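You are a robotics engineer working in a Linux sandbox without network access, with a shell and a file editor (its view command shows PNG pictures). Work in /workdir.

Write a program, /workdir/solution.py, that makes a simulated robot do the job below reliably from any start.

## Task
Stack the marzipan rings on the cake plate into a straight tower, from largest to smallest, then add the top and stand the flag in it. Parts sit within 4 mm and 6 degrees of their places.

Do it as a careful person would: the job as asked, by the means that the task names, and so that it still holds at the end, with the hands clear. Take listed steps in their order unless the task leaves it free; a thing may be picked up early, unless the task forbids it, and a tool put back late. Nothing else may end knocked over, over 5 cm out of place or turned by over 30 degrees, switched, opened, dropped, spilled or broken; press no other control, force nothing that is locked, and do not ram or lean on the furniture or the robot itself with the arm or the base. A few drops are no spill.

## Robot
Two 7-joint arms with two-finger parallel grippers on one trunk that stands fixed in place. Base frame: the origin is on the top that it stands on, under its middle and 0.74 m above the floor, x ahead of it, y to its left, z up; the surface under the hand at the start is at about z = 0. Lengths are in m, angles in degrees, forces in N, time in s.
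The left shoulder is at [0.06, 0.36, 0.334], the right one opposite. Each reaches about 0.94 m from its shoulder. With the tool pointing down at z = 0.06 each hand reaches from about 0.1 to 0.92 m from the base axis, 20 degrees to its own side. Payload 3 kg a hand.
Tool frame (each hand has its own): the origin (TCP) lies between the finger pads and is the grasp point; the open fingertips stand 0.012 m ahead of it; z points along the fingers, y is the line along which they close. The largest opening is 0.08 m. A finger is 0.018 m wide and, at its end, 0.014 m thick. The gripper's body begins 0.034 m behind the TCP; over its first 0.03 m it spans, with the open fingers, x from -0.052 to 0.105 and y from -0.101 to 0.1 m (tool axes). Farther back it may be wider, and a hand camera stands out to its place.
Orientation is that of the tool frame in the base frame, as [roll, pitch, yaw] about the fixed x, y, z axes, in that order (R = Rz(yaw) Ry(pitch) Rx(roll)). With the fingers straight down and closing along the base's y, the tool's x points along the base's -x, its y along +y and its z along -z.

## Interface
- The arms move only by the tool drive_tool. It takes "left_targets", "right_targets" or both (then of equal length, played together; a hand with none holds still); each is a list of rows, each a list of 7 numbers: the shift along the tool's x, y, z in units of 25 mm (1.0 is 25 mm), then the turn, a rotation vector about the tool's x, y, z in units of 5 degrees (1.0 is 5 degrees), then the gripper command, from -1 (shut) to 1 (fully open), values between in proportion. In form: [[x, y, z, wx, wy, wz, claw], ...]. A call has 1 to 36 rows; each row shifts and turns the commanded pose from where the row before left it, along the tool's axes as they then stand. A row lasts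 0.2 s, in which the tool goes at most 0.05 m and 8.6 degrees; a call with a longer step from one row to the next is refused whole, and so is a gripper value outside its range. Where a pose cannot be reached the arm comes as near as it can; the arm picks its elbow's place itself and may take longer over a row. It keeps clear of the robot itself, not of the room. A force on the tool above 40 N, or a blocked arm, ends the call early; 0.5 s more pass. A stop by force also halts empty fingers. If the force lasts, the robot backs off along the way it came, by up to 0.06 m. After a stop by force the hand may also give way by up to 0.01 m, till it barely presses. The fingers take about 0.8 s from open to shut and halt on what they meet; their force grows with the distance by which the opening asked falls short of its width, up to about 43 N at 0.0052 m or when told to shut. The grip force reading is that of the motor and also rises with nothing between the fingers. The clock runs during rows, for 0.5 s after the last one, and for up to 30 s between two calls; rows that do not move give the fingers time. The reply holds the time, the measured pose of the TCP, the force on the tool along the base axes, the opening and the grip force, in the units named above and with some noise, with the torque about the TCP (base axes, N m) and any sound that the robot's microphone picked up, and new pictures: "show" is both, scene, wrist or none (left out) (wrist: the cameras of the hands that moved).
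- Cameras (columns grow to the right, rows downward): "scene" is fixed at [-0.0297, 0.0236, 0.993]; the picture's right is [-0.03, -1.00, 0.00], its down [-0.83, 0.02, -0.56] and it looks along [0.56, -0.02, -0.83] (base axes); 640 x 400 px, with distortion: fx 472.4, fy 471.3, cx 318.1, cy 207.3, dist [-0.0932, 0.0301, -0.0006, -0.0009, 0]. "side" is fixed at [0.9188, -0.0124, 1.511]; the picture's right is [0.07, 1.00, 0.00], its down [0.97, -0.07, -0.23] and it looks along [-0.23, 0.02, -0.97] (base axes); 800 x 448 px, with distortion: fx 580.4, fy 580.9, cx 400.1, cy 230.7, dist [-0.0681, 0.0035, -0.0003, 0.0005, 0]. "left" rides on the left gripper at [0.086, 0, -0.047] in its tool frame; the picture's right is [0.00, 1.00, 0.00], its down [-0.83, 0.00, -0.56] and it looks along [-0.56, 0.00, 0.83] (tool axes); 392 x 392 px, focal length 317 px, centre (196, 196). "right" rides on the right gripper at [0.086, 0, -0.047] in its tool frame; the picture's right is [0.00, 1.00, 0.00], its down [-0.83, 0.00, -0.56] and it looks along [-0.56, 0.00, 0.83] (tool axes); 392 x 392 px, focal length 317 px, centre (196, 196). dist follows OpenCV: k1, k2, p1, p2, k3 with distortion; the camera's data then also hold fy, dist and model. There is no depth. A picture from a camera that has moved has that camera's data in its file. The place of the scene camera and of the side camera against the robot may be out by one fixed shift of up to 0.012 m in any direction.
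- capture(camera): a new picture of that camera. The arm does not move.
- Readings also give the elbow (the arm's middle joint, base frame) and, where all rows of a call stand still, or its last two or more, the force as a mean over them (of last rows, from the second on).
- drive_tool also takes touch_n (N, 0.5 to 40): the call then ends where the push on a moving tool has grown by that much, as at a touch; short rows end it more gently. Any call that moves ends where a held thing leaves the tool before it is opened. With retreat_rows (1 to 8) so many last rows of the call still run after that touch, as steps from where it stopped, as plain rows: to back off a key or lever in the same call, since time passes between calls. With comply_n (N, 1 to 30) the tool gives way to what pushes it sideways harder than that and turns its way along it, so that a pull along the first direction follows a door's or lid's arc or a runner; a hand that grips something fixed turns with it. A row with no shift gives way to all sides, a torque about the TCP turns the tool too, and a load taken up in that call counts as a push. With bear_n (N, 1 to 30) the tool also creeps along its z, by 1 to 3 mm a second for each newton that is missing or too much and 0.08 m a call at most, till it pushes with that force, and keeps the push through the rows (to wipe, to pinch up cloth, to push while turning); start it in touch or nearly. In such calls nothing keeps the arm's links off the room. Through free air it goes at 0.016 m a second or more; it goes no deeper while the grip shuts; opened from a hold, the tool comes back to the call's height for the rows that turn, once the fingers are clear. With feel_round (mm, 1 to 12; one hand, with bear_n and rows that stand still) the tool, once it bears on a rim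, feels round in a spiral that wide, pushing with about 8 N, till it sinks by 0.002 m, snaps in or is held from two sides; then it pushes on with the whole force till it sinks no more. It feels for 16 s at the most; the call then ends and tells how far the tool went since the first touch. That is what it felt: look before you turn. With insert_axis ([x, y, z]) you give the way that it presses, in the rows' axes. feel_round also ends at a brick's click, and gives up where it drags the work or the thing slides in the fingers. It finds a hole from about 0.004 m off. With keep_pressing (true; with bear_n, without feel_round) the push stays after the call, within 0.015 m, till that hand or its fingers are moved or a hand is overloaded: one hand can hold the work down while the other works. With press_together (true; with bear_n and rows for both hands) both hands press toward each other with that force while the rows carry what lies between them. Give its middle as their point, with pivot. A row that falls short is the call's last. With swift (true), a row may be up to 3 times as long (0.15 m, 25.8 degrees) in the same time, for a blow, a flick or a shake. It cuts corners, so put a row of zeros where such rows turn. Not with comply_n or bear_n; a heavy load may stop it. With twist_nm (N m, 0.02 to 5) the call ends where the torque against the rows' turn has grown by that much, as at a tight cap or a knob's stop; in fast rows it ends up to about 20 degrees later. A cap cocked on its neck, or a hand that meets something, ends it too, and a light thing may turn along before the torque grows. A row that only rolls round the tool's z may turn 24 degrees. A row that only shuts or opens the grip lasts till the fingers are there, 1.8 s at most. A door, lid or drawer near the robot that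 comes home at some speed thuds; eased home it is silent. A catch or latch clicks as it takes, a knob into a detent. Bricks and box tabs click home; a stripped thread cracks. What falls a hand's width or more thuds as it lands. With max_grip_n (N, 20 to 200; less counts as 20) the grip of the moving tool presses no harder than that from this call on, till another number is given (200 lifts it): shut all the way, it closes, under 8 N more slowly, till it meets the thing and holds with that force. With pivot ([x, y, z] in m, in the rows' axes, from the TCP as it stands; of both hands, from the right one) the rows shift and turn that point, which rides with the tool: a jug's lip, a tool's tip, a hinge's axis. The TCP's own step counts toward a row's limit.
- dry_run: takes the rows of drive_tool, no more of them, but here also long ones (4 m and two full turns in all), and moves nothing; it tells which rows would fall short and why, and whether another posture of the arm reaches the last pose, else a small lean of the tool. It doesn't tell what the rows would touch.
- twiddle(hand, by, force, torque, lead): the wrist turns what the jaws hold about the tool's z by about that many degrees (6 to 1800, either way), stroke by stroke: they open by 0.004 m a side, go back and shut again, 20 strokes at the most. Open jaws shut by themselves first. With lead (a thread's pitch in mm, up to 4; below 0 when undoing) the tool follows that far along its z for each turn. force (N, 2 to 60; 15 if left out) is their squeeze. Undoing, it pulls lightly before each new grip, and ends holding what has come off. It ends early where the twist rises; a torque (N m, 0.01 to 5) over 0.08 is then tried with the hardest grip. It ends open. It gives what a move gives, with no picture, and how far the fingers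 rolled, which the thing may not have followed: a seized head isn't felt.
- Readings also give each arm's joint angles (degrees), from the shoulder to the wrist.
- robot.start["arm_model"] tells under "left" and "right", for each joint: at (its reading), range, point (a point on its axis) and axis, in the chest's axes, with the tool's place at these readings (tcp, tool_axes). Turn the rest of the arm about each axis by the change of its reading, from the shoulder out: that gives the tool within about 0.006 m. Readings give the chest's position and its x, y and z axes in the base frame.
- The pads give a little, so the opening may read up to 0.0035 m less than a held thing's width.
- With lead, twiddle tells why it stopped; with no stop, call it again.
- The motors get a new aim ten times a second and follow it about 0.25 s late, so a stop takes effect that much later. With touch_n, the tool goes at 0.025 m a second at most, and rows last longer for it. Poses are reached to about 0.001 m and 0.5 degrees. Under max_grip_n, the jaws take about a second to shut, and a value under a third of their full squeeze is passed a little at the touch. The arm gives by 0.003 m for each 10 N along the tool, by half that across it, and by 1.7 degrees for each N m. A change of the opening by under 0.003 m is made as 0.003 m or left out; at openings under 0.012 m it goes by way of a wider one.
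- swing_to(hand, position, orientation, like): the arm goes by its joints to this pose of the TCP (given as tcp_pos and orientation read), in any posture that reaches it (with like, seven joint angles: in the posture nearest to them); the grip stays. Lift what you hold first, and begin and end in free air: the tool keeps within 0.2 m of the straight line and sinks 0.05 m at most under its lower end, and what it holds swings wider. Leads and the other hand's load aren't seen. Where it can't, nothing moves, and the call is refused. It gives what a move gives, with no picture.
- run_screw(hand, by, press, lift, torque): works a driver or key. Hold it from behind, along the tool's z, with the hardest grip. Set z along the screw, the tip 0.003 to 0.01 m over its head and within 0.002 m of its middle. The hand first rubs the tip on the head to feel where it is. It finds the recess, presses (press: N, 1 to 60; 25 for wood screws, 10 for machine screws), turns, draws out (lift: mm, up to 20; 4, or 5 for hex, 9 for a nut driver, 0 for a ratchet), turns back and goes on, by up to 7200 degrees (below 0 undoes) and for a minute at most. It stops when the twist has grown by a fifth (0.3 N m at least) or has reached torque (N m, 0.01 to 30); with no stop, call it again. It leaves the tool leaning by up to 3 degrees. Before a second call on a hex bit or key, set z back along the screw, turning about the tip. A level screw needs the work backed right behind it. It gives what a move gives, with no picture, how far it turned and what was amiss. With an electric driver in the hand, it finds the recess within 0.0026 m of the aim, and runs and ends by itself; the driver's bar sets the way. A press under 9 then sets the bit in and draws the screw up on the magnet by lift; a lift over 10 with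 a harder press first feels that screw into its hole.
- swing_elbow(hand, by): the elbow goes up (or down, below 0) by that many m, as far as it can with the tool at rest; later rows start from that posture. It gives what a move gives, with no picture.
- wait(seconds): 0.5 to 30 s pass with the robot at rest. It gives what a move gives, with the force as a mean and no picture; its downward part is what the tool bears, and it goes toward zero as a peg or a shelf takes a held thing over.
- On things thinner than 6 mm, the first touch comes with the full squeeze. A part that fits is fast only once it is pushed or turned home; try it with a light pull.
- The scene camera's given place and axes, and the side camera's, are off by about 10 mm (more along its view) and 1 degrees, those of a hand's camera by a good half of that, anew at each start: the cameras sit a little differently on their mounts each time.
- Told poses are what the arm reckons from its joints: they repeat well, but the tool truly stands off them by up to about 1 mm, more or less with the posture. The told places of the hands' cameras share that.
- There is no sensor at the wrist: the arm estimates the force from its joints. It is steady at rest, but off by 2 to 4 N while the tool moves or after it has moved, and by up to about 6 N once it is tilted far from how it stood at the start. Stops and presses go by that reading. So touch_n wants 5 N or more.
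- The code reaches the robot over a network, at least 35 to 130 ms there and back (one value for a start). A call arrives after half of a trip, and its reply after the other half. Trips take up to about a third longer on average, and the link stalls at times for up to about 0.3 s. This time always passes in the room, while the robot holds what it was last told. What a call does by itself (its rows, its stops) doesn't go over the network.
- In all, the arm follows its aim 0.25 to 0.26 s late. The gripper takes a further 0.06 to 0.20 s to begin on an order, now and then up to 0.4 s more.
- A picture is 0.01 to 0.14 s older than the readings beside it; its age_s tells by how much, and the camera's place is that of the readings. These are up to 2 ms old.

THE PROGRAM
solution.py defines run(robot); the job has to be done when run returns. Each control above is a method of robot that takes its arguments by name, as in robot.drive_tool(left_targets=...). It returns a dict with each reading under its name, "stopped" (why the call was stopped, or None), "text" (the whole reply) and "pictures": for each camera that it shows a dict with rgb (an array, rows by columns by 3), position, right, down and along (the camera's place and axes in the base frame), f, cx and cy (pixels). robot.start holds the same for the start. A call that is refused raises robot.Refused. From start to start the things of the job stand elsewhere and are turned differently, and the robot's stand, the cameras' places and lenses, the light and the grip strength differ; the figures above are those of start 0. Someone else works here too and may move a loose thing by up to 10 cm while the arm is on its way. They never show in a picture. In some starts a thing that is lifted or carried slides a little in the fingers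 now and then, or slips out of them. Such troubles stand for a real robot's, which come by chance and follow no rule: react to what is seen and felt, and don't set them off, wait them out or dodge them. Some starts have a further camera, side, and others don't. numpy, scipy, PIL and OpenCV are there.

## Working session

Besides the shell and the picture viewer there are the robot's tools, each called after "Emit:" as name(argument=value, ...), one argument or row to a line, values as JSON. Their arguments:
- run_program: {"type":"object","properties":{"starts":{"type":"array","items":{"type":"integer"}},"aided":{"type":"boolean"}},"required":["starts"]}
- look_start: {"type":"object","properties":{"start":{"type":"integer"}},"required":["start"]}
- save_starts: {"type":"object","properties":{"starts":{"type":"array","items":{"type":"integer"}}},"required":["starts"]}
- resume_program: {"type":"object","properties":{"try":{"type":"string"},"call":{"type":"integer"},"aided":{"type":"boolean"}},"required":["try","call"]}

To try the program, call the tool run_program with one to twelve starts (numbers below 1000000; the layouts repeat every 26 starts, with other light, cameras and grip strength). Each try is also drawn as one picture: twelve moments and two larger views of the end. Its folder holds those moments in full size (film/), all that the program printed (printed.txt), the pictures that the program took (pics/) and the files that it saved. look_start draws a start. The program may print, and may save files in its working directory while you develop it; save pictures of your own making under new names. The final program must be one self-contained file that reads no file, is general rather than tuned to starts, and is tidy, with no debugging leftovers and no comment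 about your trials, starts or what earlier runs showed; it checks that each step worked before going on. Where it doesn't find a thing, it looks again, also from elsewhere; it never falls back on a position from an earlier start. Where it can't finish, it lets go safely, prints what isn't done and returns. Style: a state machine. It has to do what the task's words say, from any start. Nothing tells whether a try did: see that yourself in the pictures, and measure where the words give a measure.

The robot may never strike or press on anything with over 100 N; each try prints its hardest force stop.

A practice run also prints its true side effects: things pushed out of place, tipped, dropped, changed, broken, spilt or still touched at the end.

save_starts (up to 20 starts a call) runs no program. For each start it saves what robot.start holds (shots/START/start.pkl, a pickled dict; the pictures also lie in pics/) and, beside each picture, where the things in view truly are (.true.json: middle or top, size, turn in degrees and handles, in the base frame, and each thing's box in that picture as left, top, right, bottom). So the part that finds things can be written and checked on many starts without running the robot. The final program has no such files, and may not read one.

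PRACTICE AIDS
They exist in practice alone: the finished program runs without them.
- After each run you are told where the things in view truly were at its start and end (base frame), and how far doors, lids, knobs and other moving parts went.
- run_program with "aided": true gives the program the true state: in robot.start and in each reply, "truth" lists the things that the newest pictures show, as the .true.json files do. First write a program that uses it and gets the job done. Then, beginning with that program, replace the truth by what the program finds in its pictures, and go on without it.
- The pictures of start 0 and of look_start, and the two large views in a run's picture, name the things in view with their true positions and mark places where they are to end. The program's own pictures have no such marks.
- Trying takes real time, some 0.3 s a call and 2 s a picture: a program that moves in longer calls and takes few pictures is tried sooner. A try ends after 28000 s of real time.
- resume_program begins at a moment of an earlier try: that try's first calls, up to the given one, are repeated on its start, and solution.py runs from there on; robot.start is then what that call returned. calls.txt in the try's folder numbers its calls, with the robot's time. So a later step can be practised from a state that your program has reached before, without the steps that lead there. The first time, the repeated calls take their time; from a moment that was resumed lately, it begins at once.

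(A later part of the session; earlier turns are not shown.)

```bash
cd /workdir; mkdir -p v; cat > /tmp/a.py <<'E'
import pickle, json, numpy as np, cv2
def sheet(ids,cam,cols,fn,sc=1):
    ims=[]
    for i in ids:
        s=pickle.load(open(f'shots/{i}/start.pkl','rb'))
        im=s['pictures'][cam]['rgb'][:,:,::-1].copy()
        im=cv2.resize(im,None,fx=sc,fy=sc,interpolation=cv2.INTER_AREA if sc<1 else cv2.INTER_CUBIC)
        cv2.putText(im,str(i),(5,20),0,0.7,(0,255,255),2)
        ims.append(im)
    H=max(i.shape[0] for i in ims);W=max(i.shape[1] for i in ims)
    ims=[cv2.copyMakeBorder(i,0,H-i.shape[0],0,W-i.shape[1],0) for i in ims]
    while len(ims)%cols: ims.append(ims[0]*0)
    cv2.imwrite(fn,np.vstack([np.hstack(ims[r:r+cols]) for r in range(0,len(ims),cols)]))
sheet(range(12),'scene',3,'v/scene.png')
sheet(range(12),'left',4,'v/left.png')
sheet(range(6),'side',2,'v/side.png')
for i in range(40):
    s=pickle.load(open(f'shots/{i}/start.pkl','rb'))
    print(i,[(c,p['rgb'].shape[:2],round(p['f']),np.round(p['position'],2).tolist(), p.get('model')) for c,p in s['pictures'].items() if c!='right'])
E
python3 /tmp/a.py
```

```text
0 [('scene', (400, 640), 472, [-0.03, 0.02, 0.99], 'radial'), ('left', (392, 392), 317, [0.5, 0.19, 0.3], None), ('side', (448, 800), 580, [0.92, -0.01, 1.51], 'radial')]
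1 [('scene', (400, 640), 479, [1.16, -0.62, 0.87], 'radial'), ('left', (392, 392), 317, [0.52, 0.28, 0.35], None), ('side', (448, 800), 580, [1.05, 0.33, 1.45], 'radial')]
2 [('scene', (400, 640), 507, [1.44, 1.21, 1.1], 'radial'), ('left', (392, 392), 317, [0.48, 0.21, 0.32], None), ('side', (448, 800), 421, [0.82, 0.16, 1.14], 'radial')]
3 [('scene', (400, 640), 497, [-0.17, 0.11, 0.79], 'radial'), ('left', (392, 392), 317, [0.43, 0.23, 0.31], None), ('side', (448, 800), 412, [0.83, 0.22, 1.12], 'radial')]
4 [('scene', (400, 640), 507, [1.47, 1.05, 1.35], 'radial'), ('left', (392, 392), 317, [0.51, 0.24, 0.38], None), ('side', (448, 800), 508, [0.86, -0.04, 1.2], 'radial')]
5 [('scene', (400, 640), 442, [1.13, -0.65, 0.74], 'radial'), ('left', (392, 392), 317, [0.56, 0.16, 0.36], None), ('side', (448, 800), 545, [0.91, 0.39, 1.42], 'radial')]
6 [('scene', (400, 640), 507, [1.41, -0.75, 0.98], 'radial'), ('left', (392, 392), 317, [0.5, 0.23, 0.39], None), ('side', (448, 800), 412, [0.83, -0.34, 1.11], 'radial')]
7 [('scene', (400, 640), 371, [0.71, 0.76, 0.89], 'radial'), ('left', (392, 392), 317, [0.51, 0.25, 0.34], None), ('side', (448, 800), 519, [0.95, 0.14, 1.13], 'radial')]
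8 [('scene', (400, 640), 398, [1.09, -0.74, 0.69], 'radial'), ('left', (392, 392), 317, [0.42, 0.21, 0.4], None), ('side', (448, 800), 486, [0.82, -0.06, 1.16], 'radial')]
9 [('scene', (400, 640), 507, [1.06, 1.08, 0.83], 'radial'), ('left', (392, 392), 317, [0.57, 0.21, 0.33], None), ('side', (448, 800), 425, [0.92, -0.15, 1.12], 'radial')]
10 [('scene', (400, 640), 414, [1.04, -0.62, 0.92], 'radial'), ('left', (392, 392), 317, [0.55, 0.11, 0.4], None), ('side', (448, 800), 449, [0.79, -0.15, 1.17], 'radial')]
11 [('scene', (400, 640), 507, [1.03, -0.7, 1.26], 'radial'), ('left', (392, 392), 317, [0.5, 0.35, 0.36], None), ('side', (448, 800), 469, [0.79, -0.04, 1.2], 'radial')]
12 [('scene', (400, 640), 369, [1.2, 0.37, 0.95], 'radial'), ('left', (392, 392), 317, [0.45, 0.21, 0.35], None), ('side', (448, 800), 516, [1.05, -0.18, 1.45], 'radial')]
13 [('scene', (400, 640), 433, [1.23, -0.38, 0.84], 'radial'), ('left', (392, 392), 317, [0.5, 0.23, 0.32], None), ('side', (448, 800), 405, [0.83, -0.07, 1.13], 'radial')]
14 [('scene', (400, 640), 387, [0.98, -0.81, 0.77], 'radial'), ('left', (392, 392), 317, [0.47, 0.12, 0.33], None), ('side', (448, 800), 580, [1.15, -0.3, 1.42], 'radial')]
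15 [('scene', (400, 640), 404, [1.07, -0.42, 0.93], 'radial'), ('left', (392, 392), 317, [0.45, 0.23, 0.32], None), ('side', (448, 800), 459, [0.88, 0.26, 1.12], 'radial')]
16 [('scene', (400, 640), 482, [0.01, -0.15, 1.0], 'radial'), ('left', (392, 392), 317, [0.42, 0.24, 0.35], None), ('side', (448, 800), 580, [1.11, -0.16, 1.47], 'radial')]
17 [('scene', (400, 640), 428, [1.09, -0.67, 0.7], 'radial'), ('left', (392, 392), 317, [0.44, 0.14, 0.34], None), ('side', (448, 800), 523, [0.93, -0.32, 1.43], 'radial')]
18 [('scene', (400, 640), 440, [0.86, 0.82, 0.67], 'radial'), ('left', (392, 392), 317, [0.58, 0.18, 0.41], None), ('side', (448, 800), 461, [0.88, 0.05, 1.14], 'radial')]
19 [('scene', (400, 640), 457, [1.11, -0.51, 0.88], 'radial'), ('left', (392, 392), 317, [0.46, 0.21, 0.35], None), ('side', (448, 800), 491, [0.83, 0.13, 1.16], 'radial')]
20 [('scene', (400, 640), 507, [1.28, 0.83, 0.99], 'radial'), ('left', (392, 392), 317, [0.4, 0.2, 0.34], None), ('side', (448, 800), 580, [0.83, 0.03, 1.14], 'radial')]
21 [('scene', (400, 640), 507, [1.5, 1.07, 1.21], 'radial'), ('left', (392, 392), 317, [0.54, 0.18, 0.37], None), ('side', (448, 800), 510, [0.75, 0.03, 1.16], 'radial')]
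22 [('scene', (400, 640), 445, [1.23, -0.66, 0.67], 'radial'), ('left', (392, 392), 317, [0.57, 0.23, 0.31], None), ('side', (448, 800), 580, [1.08, -0.21, 1.44], 'radial')]
23 [('scene', (400, 640), 486, [1.08, 0.69, 0.75], 'radial'), ('left', (392, 392), 317, [0.39, 0.25, 0.32], None), ('side', (448, 800), 419, [0.78, 0.18, 1.14], 'radial')]
24 [('scene', (400, 640), 443, [1.04, 0.61, 0.85], 'radial'), ('left', (392, 392), 317, [0.49, 0.27, 0.39], None), ('side', (448, 800), 422, [0.83, -0.09, 1.15], 'radial')]
25 [('scene', (400, 640), 494, [1.12, 0.6, 0.64], 'radial'), ('left', (392, 392), 317, [0.42, 0.12, 0.37], None), ('side', (448, 800), 425, [0.82, -0.14, 1.11], 'radial')]
26 [('scene', (400, 640), 472, [1.1, 0.72, 0.68], 'radial'), ('left', (392, 392), 317, [0.43, 0.26, 0.35], None), ('side', (448, 800), 440, [0.78, 0.2, 1.16], 'radial')]
27 [('scene', (400, 640), 439, [1.02, 0.53, 0.96], 'radial'), ('left', (392, 392), 317, [0.51, 0.29, 0.37], None), ('side', (448, 800), 580, [1.14, -0.09, 1.47], 'radial')]
28 [('scene', (400, 640), 424, [1.06, 0.51, 0.89], 'radial'), ('left', (392, 392), 317, [0.47, 0.22, 0.4], None), ('side', (448, 800), 447, [0.82, -0.0, 1.16], 'radial')]
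29 [('scene', (400, 640), 476, [1.25, -0.49, 0.66], 'radial'), ('left', (392, 392), 317, [0.46, 0.28, 0.3], None), ('side', (448, 800), 429, [0.91, 0.24, 1.1], 'radial')]
30 [('scene', (400, 640), 414, [1.0, -0.8, 0.77], 'radial'), ('left', (392, 392), 317, [0.52, 0.27, 0.31], None), ('side', (448, 800), 553, [0.91, -0.01, 1.18], 'radial')]
31 [('scene', (400, 640), 507, [1.28, 0.84, 0.93], 'radial'), ('left', (392, 392), 317, [0.44, 0.19, 0.32], None), ('side', (448, 800), 431, [0.79, -0.17, 1.15], 'radial')]
32 [('scene', (400, 640), 507, [1.31, 0.86, 0.96], 'radial'), ('left', (392, 392), 317, [0.53, 0.23, 0.36], None), ('side', (448, 800), 442, [0.91, -0.17, 1.13], 'radial')]
33 [('scene', (400, 640), 507, [0.8, 1.21, 0.85], 'radial'), ('left', (392, 392), 317, [0.44, 0.2, 0.33], None), ('side', (448, 800), 580, [1.0, 0.1, 1.11], 'radial')]
34 [('scene', (400, 640), 458, [-0.03, -0.14, 0.94], 'radial'), ('left', (392, 392), 317, [0.58, 0.18, 0.32], None), ('side', (448, 800), 504, [0.97, 0.04, 1.11], 'radial')]
35 [('scene', (400, 640), 507, [-0.17, 0.08, 0.86], 'radial'), ('left', (392, 392), 317, [0.44, 0.24, 0.36], None), ('side', (448, 800), 414, [0.78, 0.06, 1.17], 'radial')]
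36 [('scene', (400, 640), 436, [1.03, -0.83, 0.71], 'radial'), ('left', (392, 392), 317, [0.46, 0.15, 0.32], None), ('side', (448, 800), 580, [0.96, -0.14, 1.49], 'radial')]
37 [('scene', (400, 640), 448, [1.12, -0.61, 0.78], 'radial'), ('left', (392, 392), 317, [0.53, 0.32, 0.33], None), ('side', (448, 800), 487, [0.92, -0.16, 1.15], 'radial')]
38 [('scene', (400, 640), 416, [1.25, 0.64, 0.7], 'radial'), ('left', (392, 392), 317, [0.47, 0.19, 0.33], None), ('side', (448, 800), 452, [0.92, 0.01, 1.13], 'radial')]
39 [('scene', (400, 640), 507, [1.38, -0.56, 1.11], 'radial'), ('left', (392, 392), 317, [0.55, 0.23, 0.35], None), ('side', (448, 800), 580, [1.14, 0.14, 1.4], 'radial')]
```

View /workdir/v/scene.png

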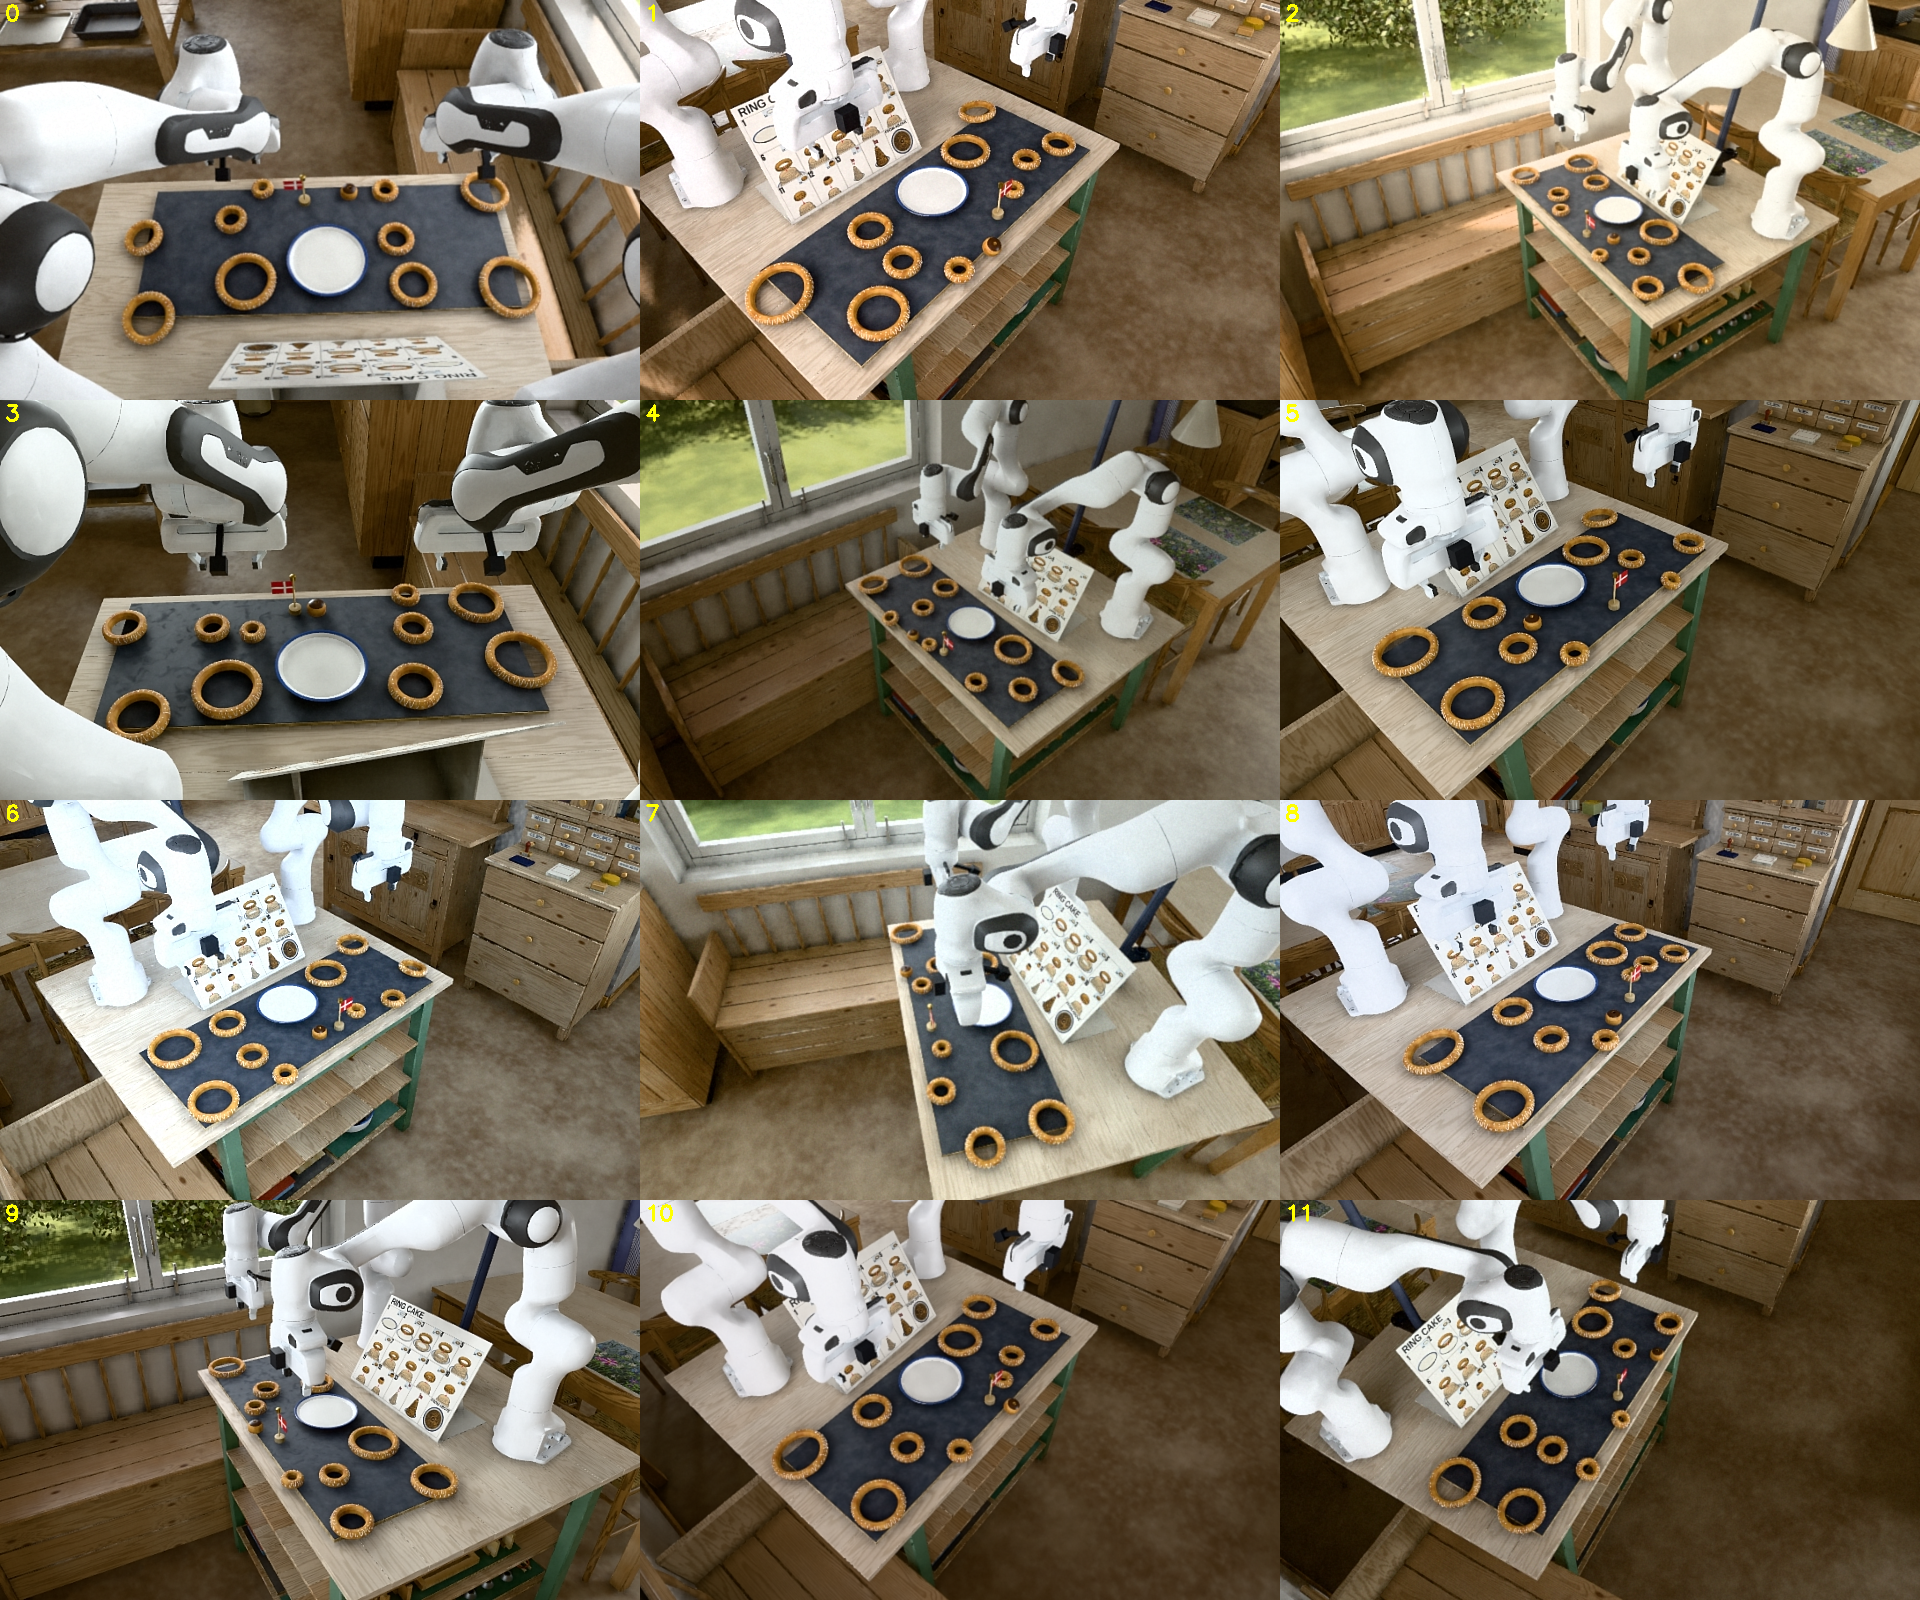

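View /workdir/v/left.png

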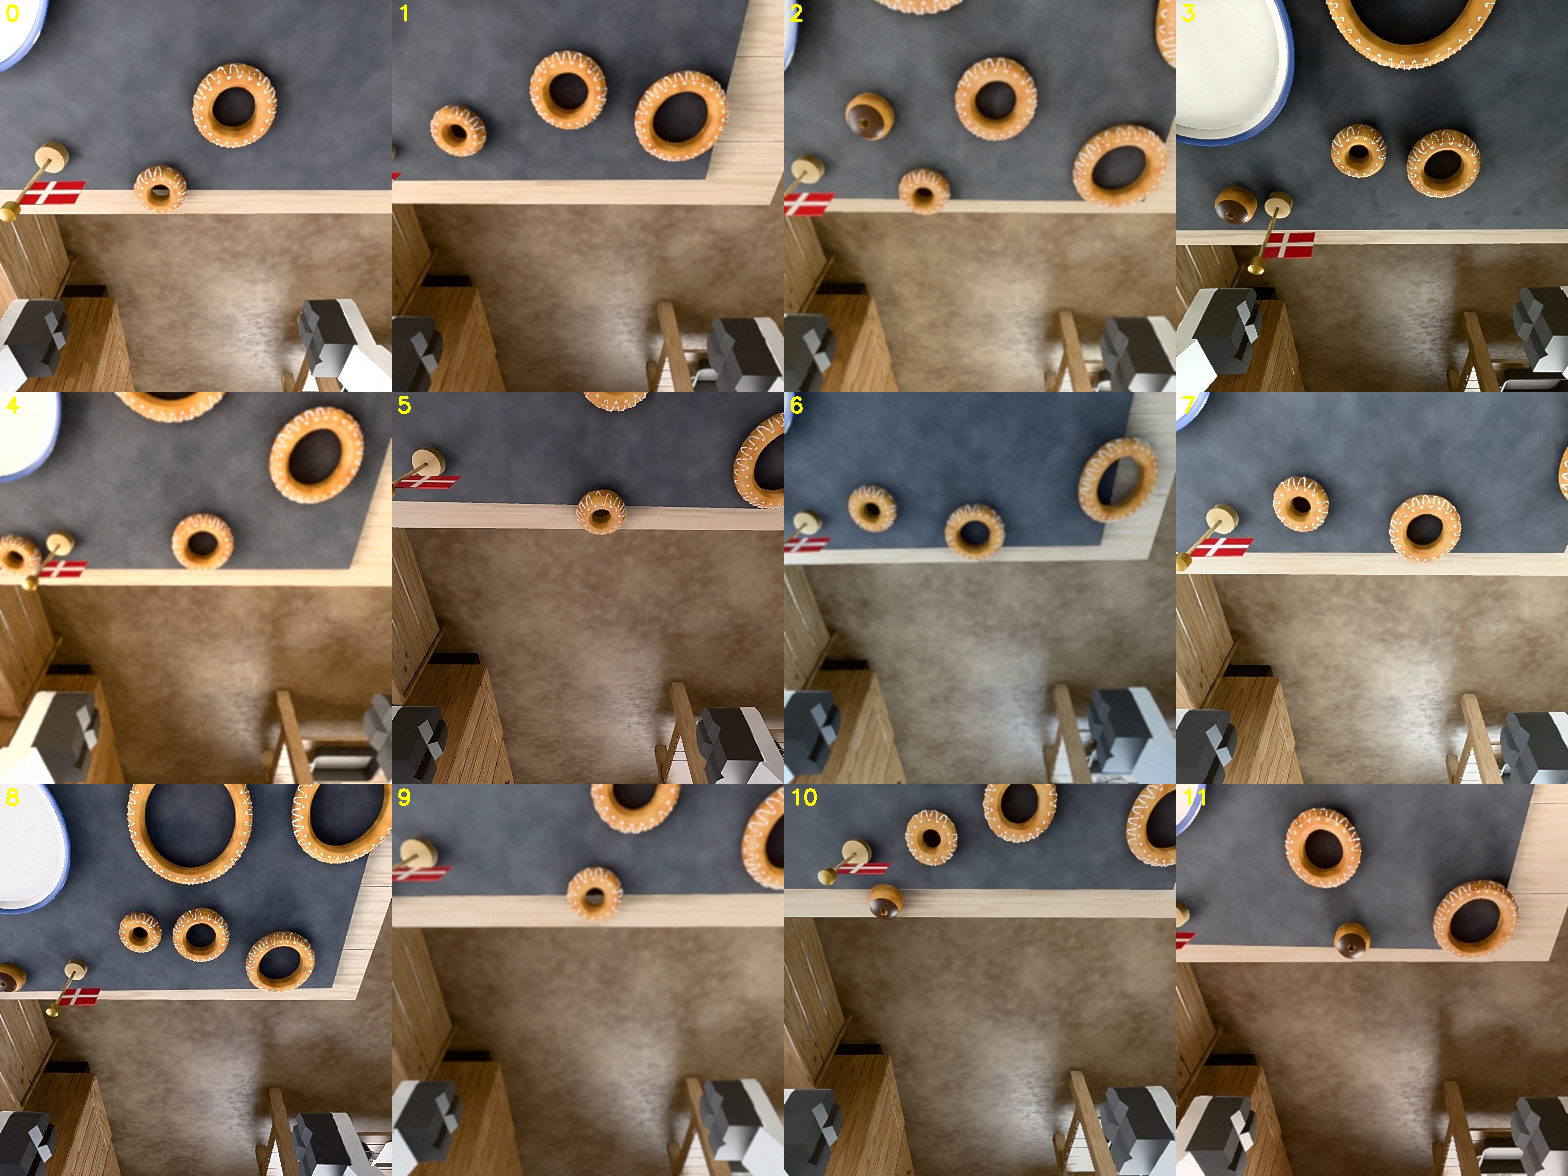

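View /workdir/v/side.png

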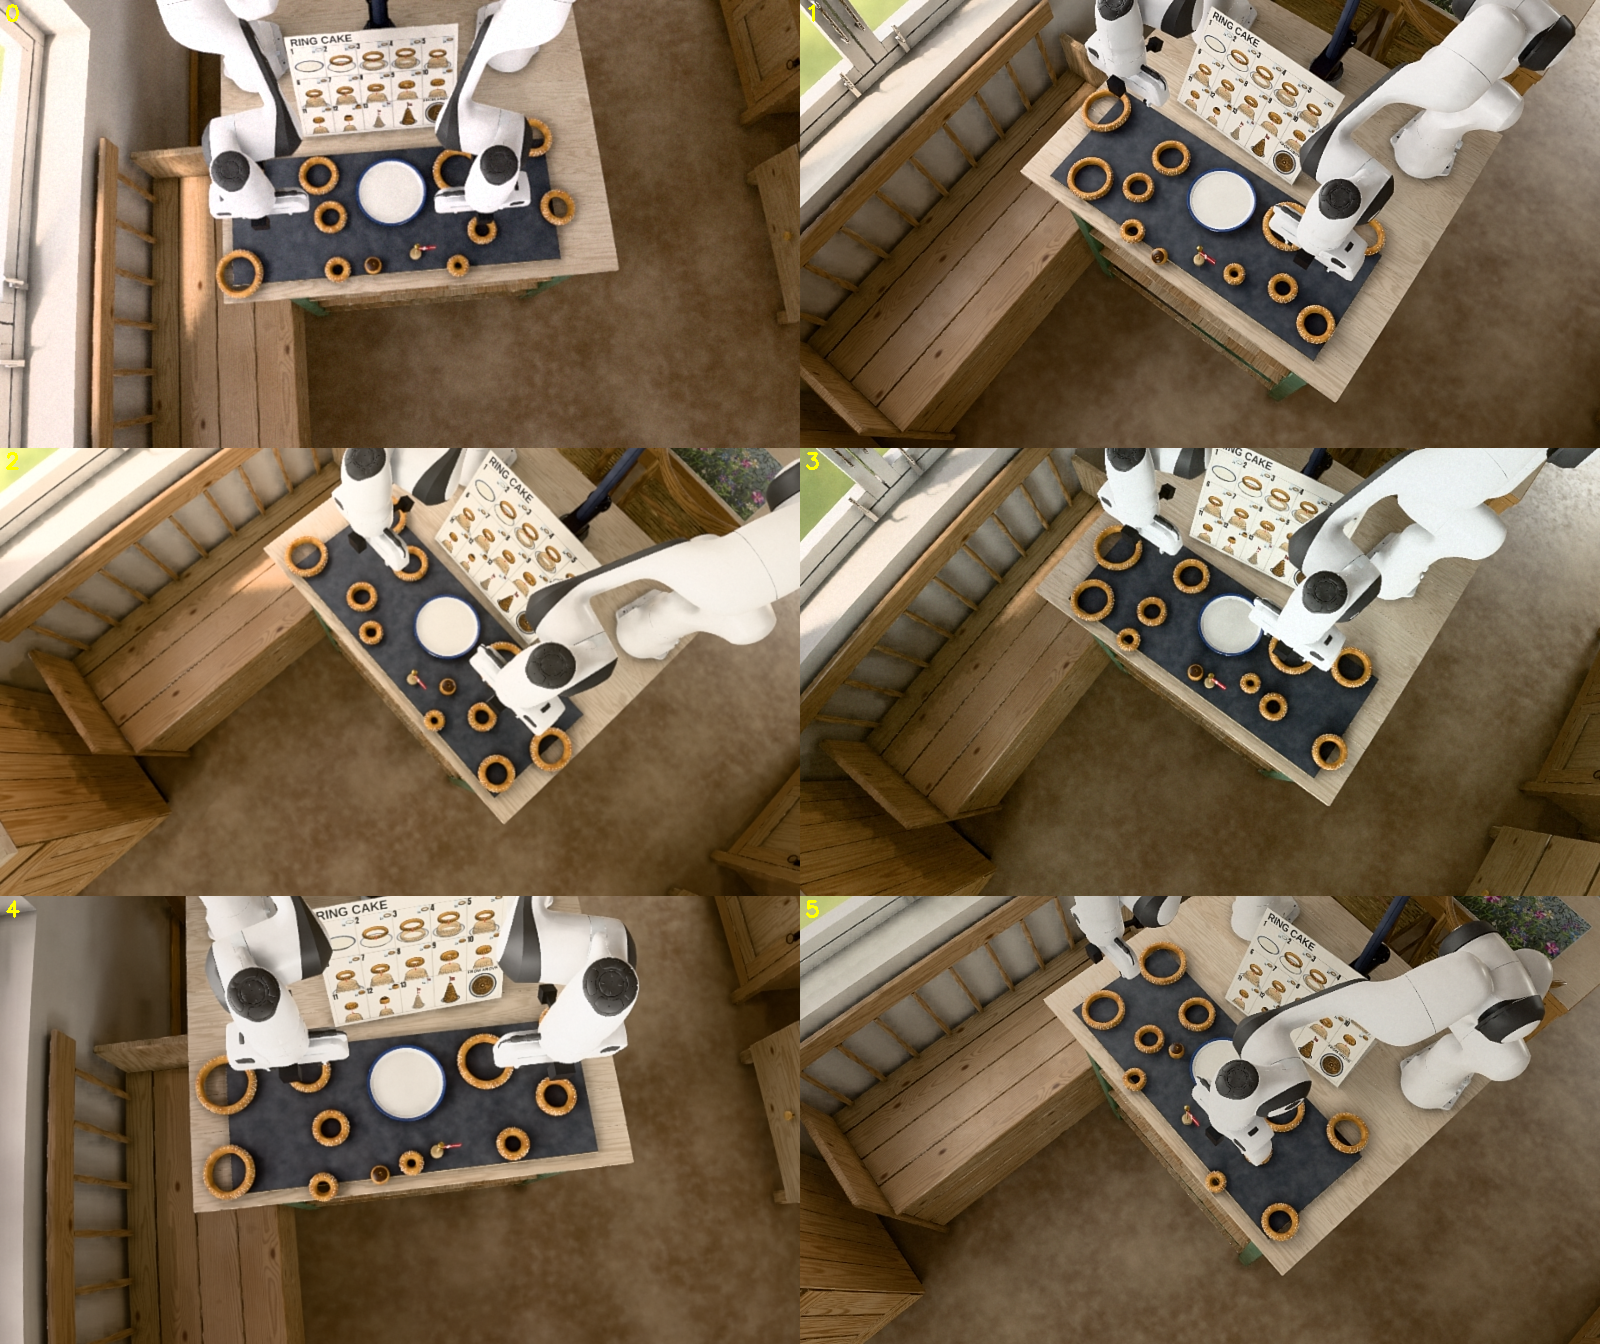

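```bash
cd /workdir; cat > /tmp/a.py <<'E'
import pickle, json, numpy as np, cv2
from collections import defaultdict
D=defaultdict(list)
for i in range(40):
    T={}
    for c in ['scene','side','left','right']:
        for o in json.load(open(f'shots/{i}/pics/000_{c}.true.json'))['things']:
            T[(o['name'],tuple(o['size']))]=o
    for k,o in T.items(): D[k].append((i,*o['centre'],o['yaw'],o['tilt']))
for k,v in D.items():
    v=np.array(v); print(k,len(v),'min',v[:,1:].min(0),'max',v[:,1:].max(0))
    print('    tilted',[(int(a[0]),int(a[5]),a[3]) for a in v if a[5]>1.5 and a[0]<26])
for k in D:
    if 'flag' in k[0] or 'leaf' in k[0] or 'plate' in k[0]: print(k); print(np.array(D[k])[:40])
s=pickle.load(open('shots/3/start.pkl','rb'))
a=cv2.resize(s['pictures']['left']['rgb'][170:290,20:160,::-1],None,fx=6,fy=6,interpolation=cv2.INTER_CUBIC)
s=pickle.load(open('shots/0/start.pkl','rb'))
b=cv2.resize(s['pictures']['side']['rgb'][20:140,280:470,::-1],None,fx=6,fy=6,interpolation=cv2.INTER_CUBIC)
cv2.imwrite('v/z.png',np.hstack([a,b]))
E
python3 /tmp/a.py
```

```text
('blue-rimmed cake plate', (0.184, 0.184, 0.018)) 40 min [ 0.463 -0.07   0.02  11.     0.   ] max [6.24e-01 1.11e-01 2.00e-02 1.74e+02 0.00e+00]
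    tilted []
('marzipan ring', (0.145, 0.145, 0.017)) 40 min [ 3.37e-01 -4.63e-01  1.70e-02 -1.77e+02  0.00e+00] max [ 5.16e-01 -2.81e-01  2.00e-02  1.76e+02  9.00e+00]
    tilted [(0, 8, np.float64(0.018)), (1, 8, np.float64(0.019)), (8, 7, np.float64(0.017)), (10, 8, np.float64(0.018)), (11, 8, np.float64(0.018)), (19, 9, np.float64(0.019))]
('marzipan ring', (0.135, 0.135, 0.017)) 40 min [ 4.17e-01  1.15e-01  2.00e-02 -8.50e+01  0.00e+00] max [5.81e-01 3.44e-01 2.00e-02 9.20e+01 0.00e+00]
    tilted []
('marzipan ring', (0.125, 0.125, 0.017)) 40 min [ 5.69e-01 -4.64e-01  1.80e-02 -1.78e+02  0.00e+00] max [ 7.57e-01 -2.96e-01  2.00e-02  1.78e+02  1.00e+01]
    tilted [(0, 9, np.float64(0.018)), (4, 10, np.float64(0.019)), (7, 9, np.float64(0.018)), (16, 9, np.float64(0.018)), (18, 10, np.float64(0.019))]
('marzipan ring', (0.115, 0.115, 0.017)) 40 min [ 3.26e-01  2.84e-01  1.60e-02 -1.64e+02  0.00e+00] max [5.79e-01 5.03e-01 2.00e-02 1.74e+02 1.10e+01]
    tilted [(0, 9, np.float64(0.018)), (1, 8, np.float64(0.017)), (2, 10, np.float64(0.018)), (4, 11, np.float64(0.019)), (5, 9, np.float64(0.017)), (11, 9, np.float64(0.017)), (14, 10, np.float64(0.018)), (16, 11, np.float64(0.019)), (21, 9, np.float64(0.017)), (23, 11, np.float64(0.019)), (24, 8, np.float64(0.016))]
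('marzipan ring', (0.105, 0.105, 0.017)) 40 min [ 3.99e-01 -2.50e-01  2.00e-02 -1.76e+02  0.00e+00] max [ 6.57e-01 -1.09e-01  2.00e-02  1.04e+02  0.00e+00]
    tilted []
('marzipan ring', (0.095, 0.095, 0.017)) 40 min [ 5.39e-01  3.28e-01  1.70e-02 -1.62e+02  0.00e+00] max [8.32e-01 4.93e-01 2.00e-02 1.80e+02 1.30e+01]
    tilted [(0, 11, np.float64(0.017)), (6, 13, np.float64(0.019)), (7, 12, np.float64(0.018)), (12, 12, np.float64(0.018)), (16, 12, np.float64(0.018)), (18, 12, np.float64(0.018)), (24, 13, np.float64(0.019))]
('marzipan ring', (0.085, 0.085, 0.017)) 40 min [ 5.17e-01 -2.84e-01  2.00e-02 -9.30e+01  0.00e+00] max [ 7.96e-01 -1.35e-01  2.00e-02  1.79e+02  0.00e+00]
    tilted []
('marzipan ring', (0.075, 0.075, 0.017)) 40 min [ 5.48e-01  1.60e-01  2.00e-02 -1.79e+02  0.00e+00] max [7.47e-01 3.03e-01 2.00e-02 1.76e+02 0.00e+00]
    tilted []
('marzipan ring', (0.065, 0.065, 0.017)) 40 min [ 5.73e-01 -2.83e-01  1.80e-02 -1.80e+02  0.00e+00] max [ 7.93e-01 -6.40e-02  2.00e-02  1.58e+02  2.00e+01]
    tilted [(4, 20, np.float64(0.018)), (11, 18, np.float64(0.018)), (22, 20, np.float64(0.019))]
('marzipan ring', (0.055, 0.055, 0.017)) 40 min [ 5.64e-01 -8.40e-02  1.50e-02 -1.79e+02  0.00e+00] max [7.47e-01 4.62e-01 2.00e-02 1.76e+02 2.20e+01]
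    tilted [(5, 19, np.float64(0.017)), (11, 22, np.float64(0.018)), (12, 15, np.float64(0.015)), (15, 22, np.float64(0.018)), (18, 21, np.float64(0.018)), (20, 19, np.float64(0.017))]
('marzipan top', (0.042, 0.042, 0.026)) 40 min [ 5.32e-01 -1.69e-01  1.90e-02 -1.76e+02  0.00e+00] max [8.12e-01 3.18e-01 2.40e-02 1.75e+02 2.50e+01]
    tilted [(1, 25, np.float64(0.021)), (10, 19, np.float64(0.019)), (14, 19, np.float64(0.019)), (16, 23, np.float64(0.02)), (20, 20, np.float64(0.019)), (22, 24, np.float64(0.02))]
('cake flag', (0.053, 0.013, 0.106)) 40 min [6.34e-01 1.00e-03 6.40e-02 8.80e+01 1.00e+00] max [7.95e-01 1.41e-01 6.40e-02 9.20e+01 1.00e+00]
    tilted []
('cake board', (0.86, 0.34, 0.025)) 40 min [ 5.08e-01 -7.00e-02  1.30e-02  8.80e+01  0.00e+00] max [6.69e-01 7.00e-02 1.30e-02 9.20e+01 0.00e+00]
    tilted []
('ring cake leaflet', (0.42, 0.193, 0.265)) 24 min [ 0.183 -0.084  0.133 79.     0.   ] max [  0.333   0.156   0.133 100.      0.   ]
    tilted []
('blue-rimmed cake plate', (0.184, 0.184, 0.018))
[[ 0.00e+00  4.65e-01 -6.00e-03  2.00e-02  9.00e+01  0.00e+00]
 [ 1.00e+00  5.15e-01 -5.00e-03  2.00e-02  9.10e+01  0.00e+00]
 [ 2.00e+00  4.79e-01 -2.10e-02  2.00e-02  9.00e+01  0.00e+00]
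 [ 3.00e+00  4.71e-01  7.00e-02  2.00e-02  9.00e+01  0.00e+00]
 [ 4.00e+00  5.24e-01  1.00e-02  2.00e-02  9.00e+01  0.00e+00]
 [ 5.00e+00  4.70e-01 -4.10e-02  2.00e-02  8.90e+01  0.00e+00]
 [ 6.00e+00  4.79e-01 -3.00e-02  2.00e-02  9.00e+01  0.00e+00]
 [ 7.00e+00  4.70e-01  3.70e-02  2.00e-02  9.00e+01  0.00e+00]
 [ 8.00e+00  4.71e-01 -1.20e-02  2.00e-02  1.10e+01  0.00e+00]
 [ 9.00e+00  4.67e-01 -3.00e-03  2.00e-02  9.00e+01  0.00e+00]
 [ 1.00e+01  4.65e-01 -6.90e-02  2.00e-02  9.00e+01  0.00e+00]
 [ 1.10e+01  4.77e-01  1.11e-01  2.00e-02  1.74e+02  0.00e+00]
 [ 1.20e+01  6.24e-01  1.70e-02  2.00e-02  8.90e+01  0.00e+00]
 [ 1.30e+01  5.20e-01  5.00e-03  2.00e-02  9.00e+01  0.00e+00]
 [ 1.40e+01  5.23e-01 -6.50e-02  2.00e-02  9.20e+01  0.00e+00]
 [ 1.50e+01  5.26e-01  6.20e-02  2.00e-02  9.00e+01  0.00e+00]
 [ 1.60e+01  4.70e-01  5.50e-02  2.00e-02  9.00e+01  0.00e+00]
 [ 1.70e+01  5.20e-01 -3.00e-03  2.00e-02  8.80e+01  0.00e+00]
 [ 1.80e+01  4.73e-01 -1.20e-02  2.00e-02  9.00e+01  0.00e+00]
 [ 1.90e+01  4.73e-01  1.40e-02  2.00e-02  8.80e+01  0.00e+00]
 [ 2.00e+01  4.69e-01  5.50e-02  2.00e-02  9.10e+01  0.00e+00]
 [ 2.10e+01  4.80e-01  4.00e-03  2.00e-02  8.90e+01  0.00e+00]
 [ 2.20e+01  4.74e-01 -6.40e-02  2.00e-02  8.80e+01  0.00e+00]
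 [ 2.30e+01  4.63e-01  3.50e-02  2.00e-02  8.90e+01  0.00e+00]
 [ 2.40e+01  4.71e-01  1.50e-02  2.00e-02  9.00e+01  0.00e+00]
 [ 2.50e+01  4.65e-01 -5.20e-02  2.00e-02  9.10e+01  0.00e+00]
 [ 2.60e+01  4.65e-01 -6.00e-03  2.00e-02  9.00e+01  0.00e+00]
 [ 2.70e+01  5.15e-01 -5.00e-03  2.00e-02  9.10e+01  0.00e+00]
 [ 2.80e+01  4.79e-01 -2.10e-02  2.00e-02  9.00e+01  0.00e+00]
 [ 2.90e+01  4.71e-01  7.00e-02  2.00e-02  9.00e+01  0.00e+00]
 [ 3.00e+01  5.24e-01  1.00e-02  2.00e-02  9.00e+01  0.00e+00]
 [ 3.10e+01  4.70e-01 -4.10e-02  2.00e-02  8.90e+01  0.00e+00]
 [ 3.20e+01  4.79e-01 -3.00e-02  2.00e-02  9.00e+01  0.00e+00]
 [ 3.30e+01  4.70e-01  3.70e-02  2.00e-02  9.00e+01  0.00e+00]
 [ 3.40e+01  4.71e-01 -1.20e-02  2.00e-02  1.10e+01  0.00e+00]
 [ 3.50e+01  4.67e-01 -3.00e-03  2.00e-02  9.00e+01  0.00e+00]
 [ 3.60e+01  4.65e-01 -7.00e-02  2.00e-02  9.00e+01  0.00e+00]
 [ 3.70e+01  4.77e-01  1.11e-01  2.00e-02  1.74e+02  0.00e+00]
 [ 3.80e+01  6.24e-01  1.70e-02  2.00e-02  8.90e+01  0.00e+00]
 [ 3.90e+01  5.20e-01  5.00e-03  2.00e-02  9.00e+01  0.00e+00]]
('cake flag', (0.053, 0.013, 0.106))
[[0.00e+00 6.35e-01 6.40e-02 6.40e-02 9.00e+01 1.00e+00]
 [1.00e+00 6.84e-01 6.80e-02 6.40e-02 9.10e+01 1.00e+00]
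 [2.00e+00 6.50e-01 4.90e-02 6.40e-02 9.00e+01 1.00e+00]
 [3.00e+00 6.41e-01 1.41e-01 6.40e-02 9.00e+01 1.00e+00]
 [4.00e+00 6.94e-01 8.20e-02 6.40e-02 9.00e+01 1.00e+00]
 [5.00e+00 6.40e-01 2.80e-02 6.40e-02 8.90e+01 1.00e+00]
 [6.00e+00 6.49e-01 4.20e-02 6.40e-02 9.00e+01 1.00e+00]
 [7.00e+00 6.40e-01 1.09e-01 6.40e-02 9.00e+01 1.00e+00]
 [8.00e+00 6.51e-01 6.80e-02 6.40e-02 9.10e+01 1.00e+00]
 [9.00e+00 6.37e-01 7.00e-02 6.40e-02 9.00e+01 1.00e+00]
 [1.00e+01 6.35e-01 2.00e-03 6.40e-02 9.00e+01 1.00e+00]
 [1.10e+01 6.45e-01 1.35e-01 6.40e-02 8.90e+01 1.00e+00]
 [1.20e+01 7.95e-01 8.60e-02 6.40e-02 8.90e+01 1.00e+00]
 [1.30e+01 6.90e-01 7.60e-02 6.40e-02 9.00e+01 1.00e+00]
 [1.40e+01 6.90e-01 1.20e-02 6.40e-02 9.20e+01 1.00e+00]
 [1.50e+01 6.97e-01 1.32e-01 6.40e-02 9.00e+01 1.00e+00]
 [1.60e+01 6.40e-01 1.26e-01 6.40e-02 9.00e+01 1.00e+00]
 [1.70e+01 6.92e-01 6.30e-02 6.40e-02 8.80e+01 1.00e+00]
 [1.80e+01 6.42e-01 6.10e-02 6.40e-02 9.00e+01 1.00e+00]
 [1.90e+01 6.45e-01 8.00e-02 6.40e-02 8.80e+01 1.00e+00]
 [2.00e+01 6.39e-01 1.29e-01 6.40e-02 9.10e+01 1.00e+00]
 [2.10e+01 6.51e-01 7.30e-02 6.40e-02 8.90e+01 1.00e+00]
 [2.20e+01 6.46e-01 1.00e-03 6.40e-02 8.80e+01 1.00e+00]
 [2.30e+01 6.34e-01 1.04e-01 6.40e-02 8.90e+01 1.00e+00]
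 [2.40e+01 6.41e-01 8.50e-02 6.40e-02 9.00e+01 1.00e+00]
 [2.50e+01 6.34e-01 2.20e-02 6.40e-02 9.10e+01 1.00e+00]
 [2.60e+01 6.35e-01 6.50e-02 6.40e-02 9.00e+01 1.00e+00]
 [2.70e+01 6.84e-01 6.80e-02 6.40e-02 9.10e+01 1.00e+00]
 [2.80e+01 6.50e-01 4.90e-02 6.40e-02 9.00e+01 1.00e+00]
 [2.90e+01 6.41e-01 1.41e-01 6.40e-02 9.00e+01 1.00e+00]
 [3.00e+01 6.94e-01 8.20e-02 6.40e-02 9.00e+01 1.00e+00]
 [3.10e+01 6.40e-01 2.80e-02 6.40e-02 8.90e+01 1.00e+00]
 [3.20e+01 6.49e-01 4.20e-02 6.40e-02 9.00e+01 1.00e+00]
 [3.30e+01 6.40e-01 1.09e-01 6.40e-02 9.00e+01 1.00e+00]
 [3.40e+01 6.51e-01 6.80e-02 6.40e-02 9.10e+01 1.00e+00]
 [3.50e+01 6.37e-01 7.00e-02 6.40e-02 9.00e+01 1.00e+00]
 [3.60e+01 6.35e-01 2.00e-03 6.40e-02 9.00e+01 1.00e+00]
 [3.70e+01 6.45e-01 1.35e-01 6.40e-02 8.90e+01 1.00e+00]
 [3.80e+01 7.95e-01 8.60e-02 6.40e-02 8.90e+01 1.00e+00]
 [3.90e+01 6.90e-01 7.60e-02 6.40e-02 9.00e+01 1.00e+00]]
('ring cake leaflet', (0.42, 0.193, 0.265))
[[ 1.00e+00  2.46e-01 -8.40e-02  1.33e-01  8.60e+01  0.00e+00]
 [ 2.00e+00  2.28e-01 -3.80e-02  1.33e-01  8.70e+01  0.00e+00]
 [ 3.00e+00  1.86e-01 -2.00e-03  1.33e-01  9.70e+01  0.00e+00]
 [ 4.00e+00  2.45e-01  5.50e-02  1.33e-01  9.50e+01  0.00e+00]
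 [ 7.00e+00  2.03e-01  4.00e-03  1.33e-01  9.60e+01  0.00e+00]
 [ 8.00e+00  1.86e-01 -2.80e-02  1.33e-01  9.20e+01  0.00e+00]
 [ 1.00e+01  1.93e-01 -4.80e-02  1.33e-01  9.40e+01  0.00e+00]
 [ 1.20e+01  3.33e-01  6.70e-02  1.33e-01  7.90e+01  0.00e+00]
 [ 1.30e+01  2.45e-01 -5.20e-02  1.33e-01  1.00e+02  0.00e+00]
 [ 1.40e+01  2.48e-01 -1.20e-02  1.33e-01  9.50e+01  0.00e+00]
 [ 1.50e+01  2.65e-01  1.56e-01  1.33e-01  9.00e+01  0.00e+00]
 [ 1.60e+01  2.20e-01  5.50e-02  1.33e-01  9.00e+01  0.00e+00]
 [ 1.70e+01  2.29e-01  5.30e-02  1.33e-01  8.10e+01  0.00e+00]
 [ 2.00e+01  2.00e-01  2.80e-02  1.33e-01  9.20e+01  0.00e+00]
 [ 2.30e+01  1.83e-01  3.00e-03  1.33e-01  8.50e+01  0.00e+00]
 [ 2.50e+01  1.89e-01  2.00e-02  1.33e-01  9.60e+01  0.00e+00]
 [ 2.70e+01  2.46e-01 -8.40e-02  1.33e-01  8.60e+01  0.00e+00]
 [ 2.80e+01  2.28e-01 -3.80e-02  1.33e-01  8.70e+01  0.00e+00]
 [ 3.00e+01  2.45e-01  5.50e-02  1.33e-01  9.40e+01  0.00e+00]
 [ 3.10e+01  1.89e-01 -1.80e-02  1.33e-01  9.70e+01  0.00e+00]
 [ 3.20e+01  2.10e-01 -1.70e-02  1.33e-01  9.20e+01  0.00e+00]
 [ 3.30e+01  2.03e-01  5.00e-03  1.33e-01  9.60e+01  0.00e+00]
 [ 3.60e+01  1.93e-01 -4.80e-02  1.33e-01  9.40e+01  0.00e+00]
 [ 3.80e+01  3.33e-01  6.70e-02  1.33e-01  7.90e+01  0.00e+00]]
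```

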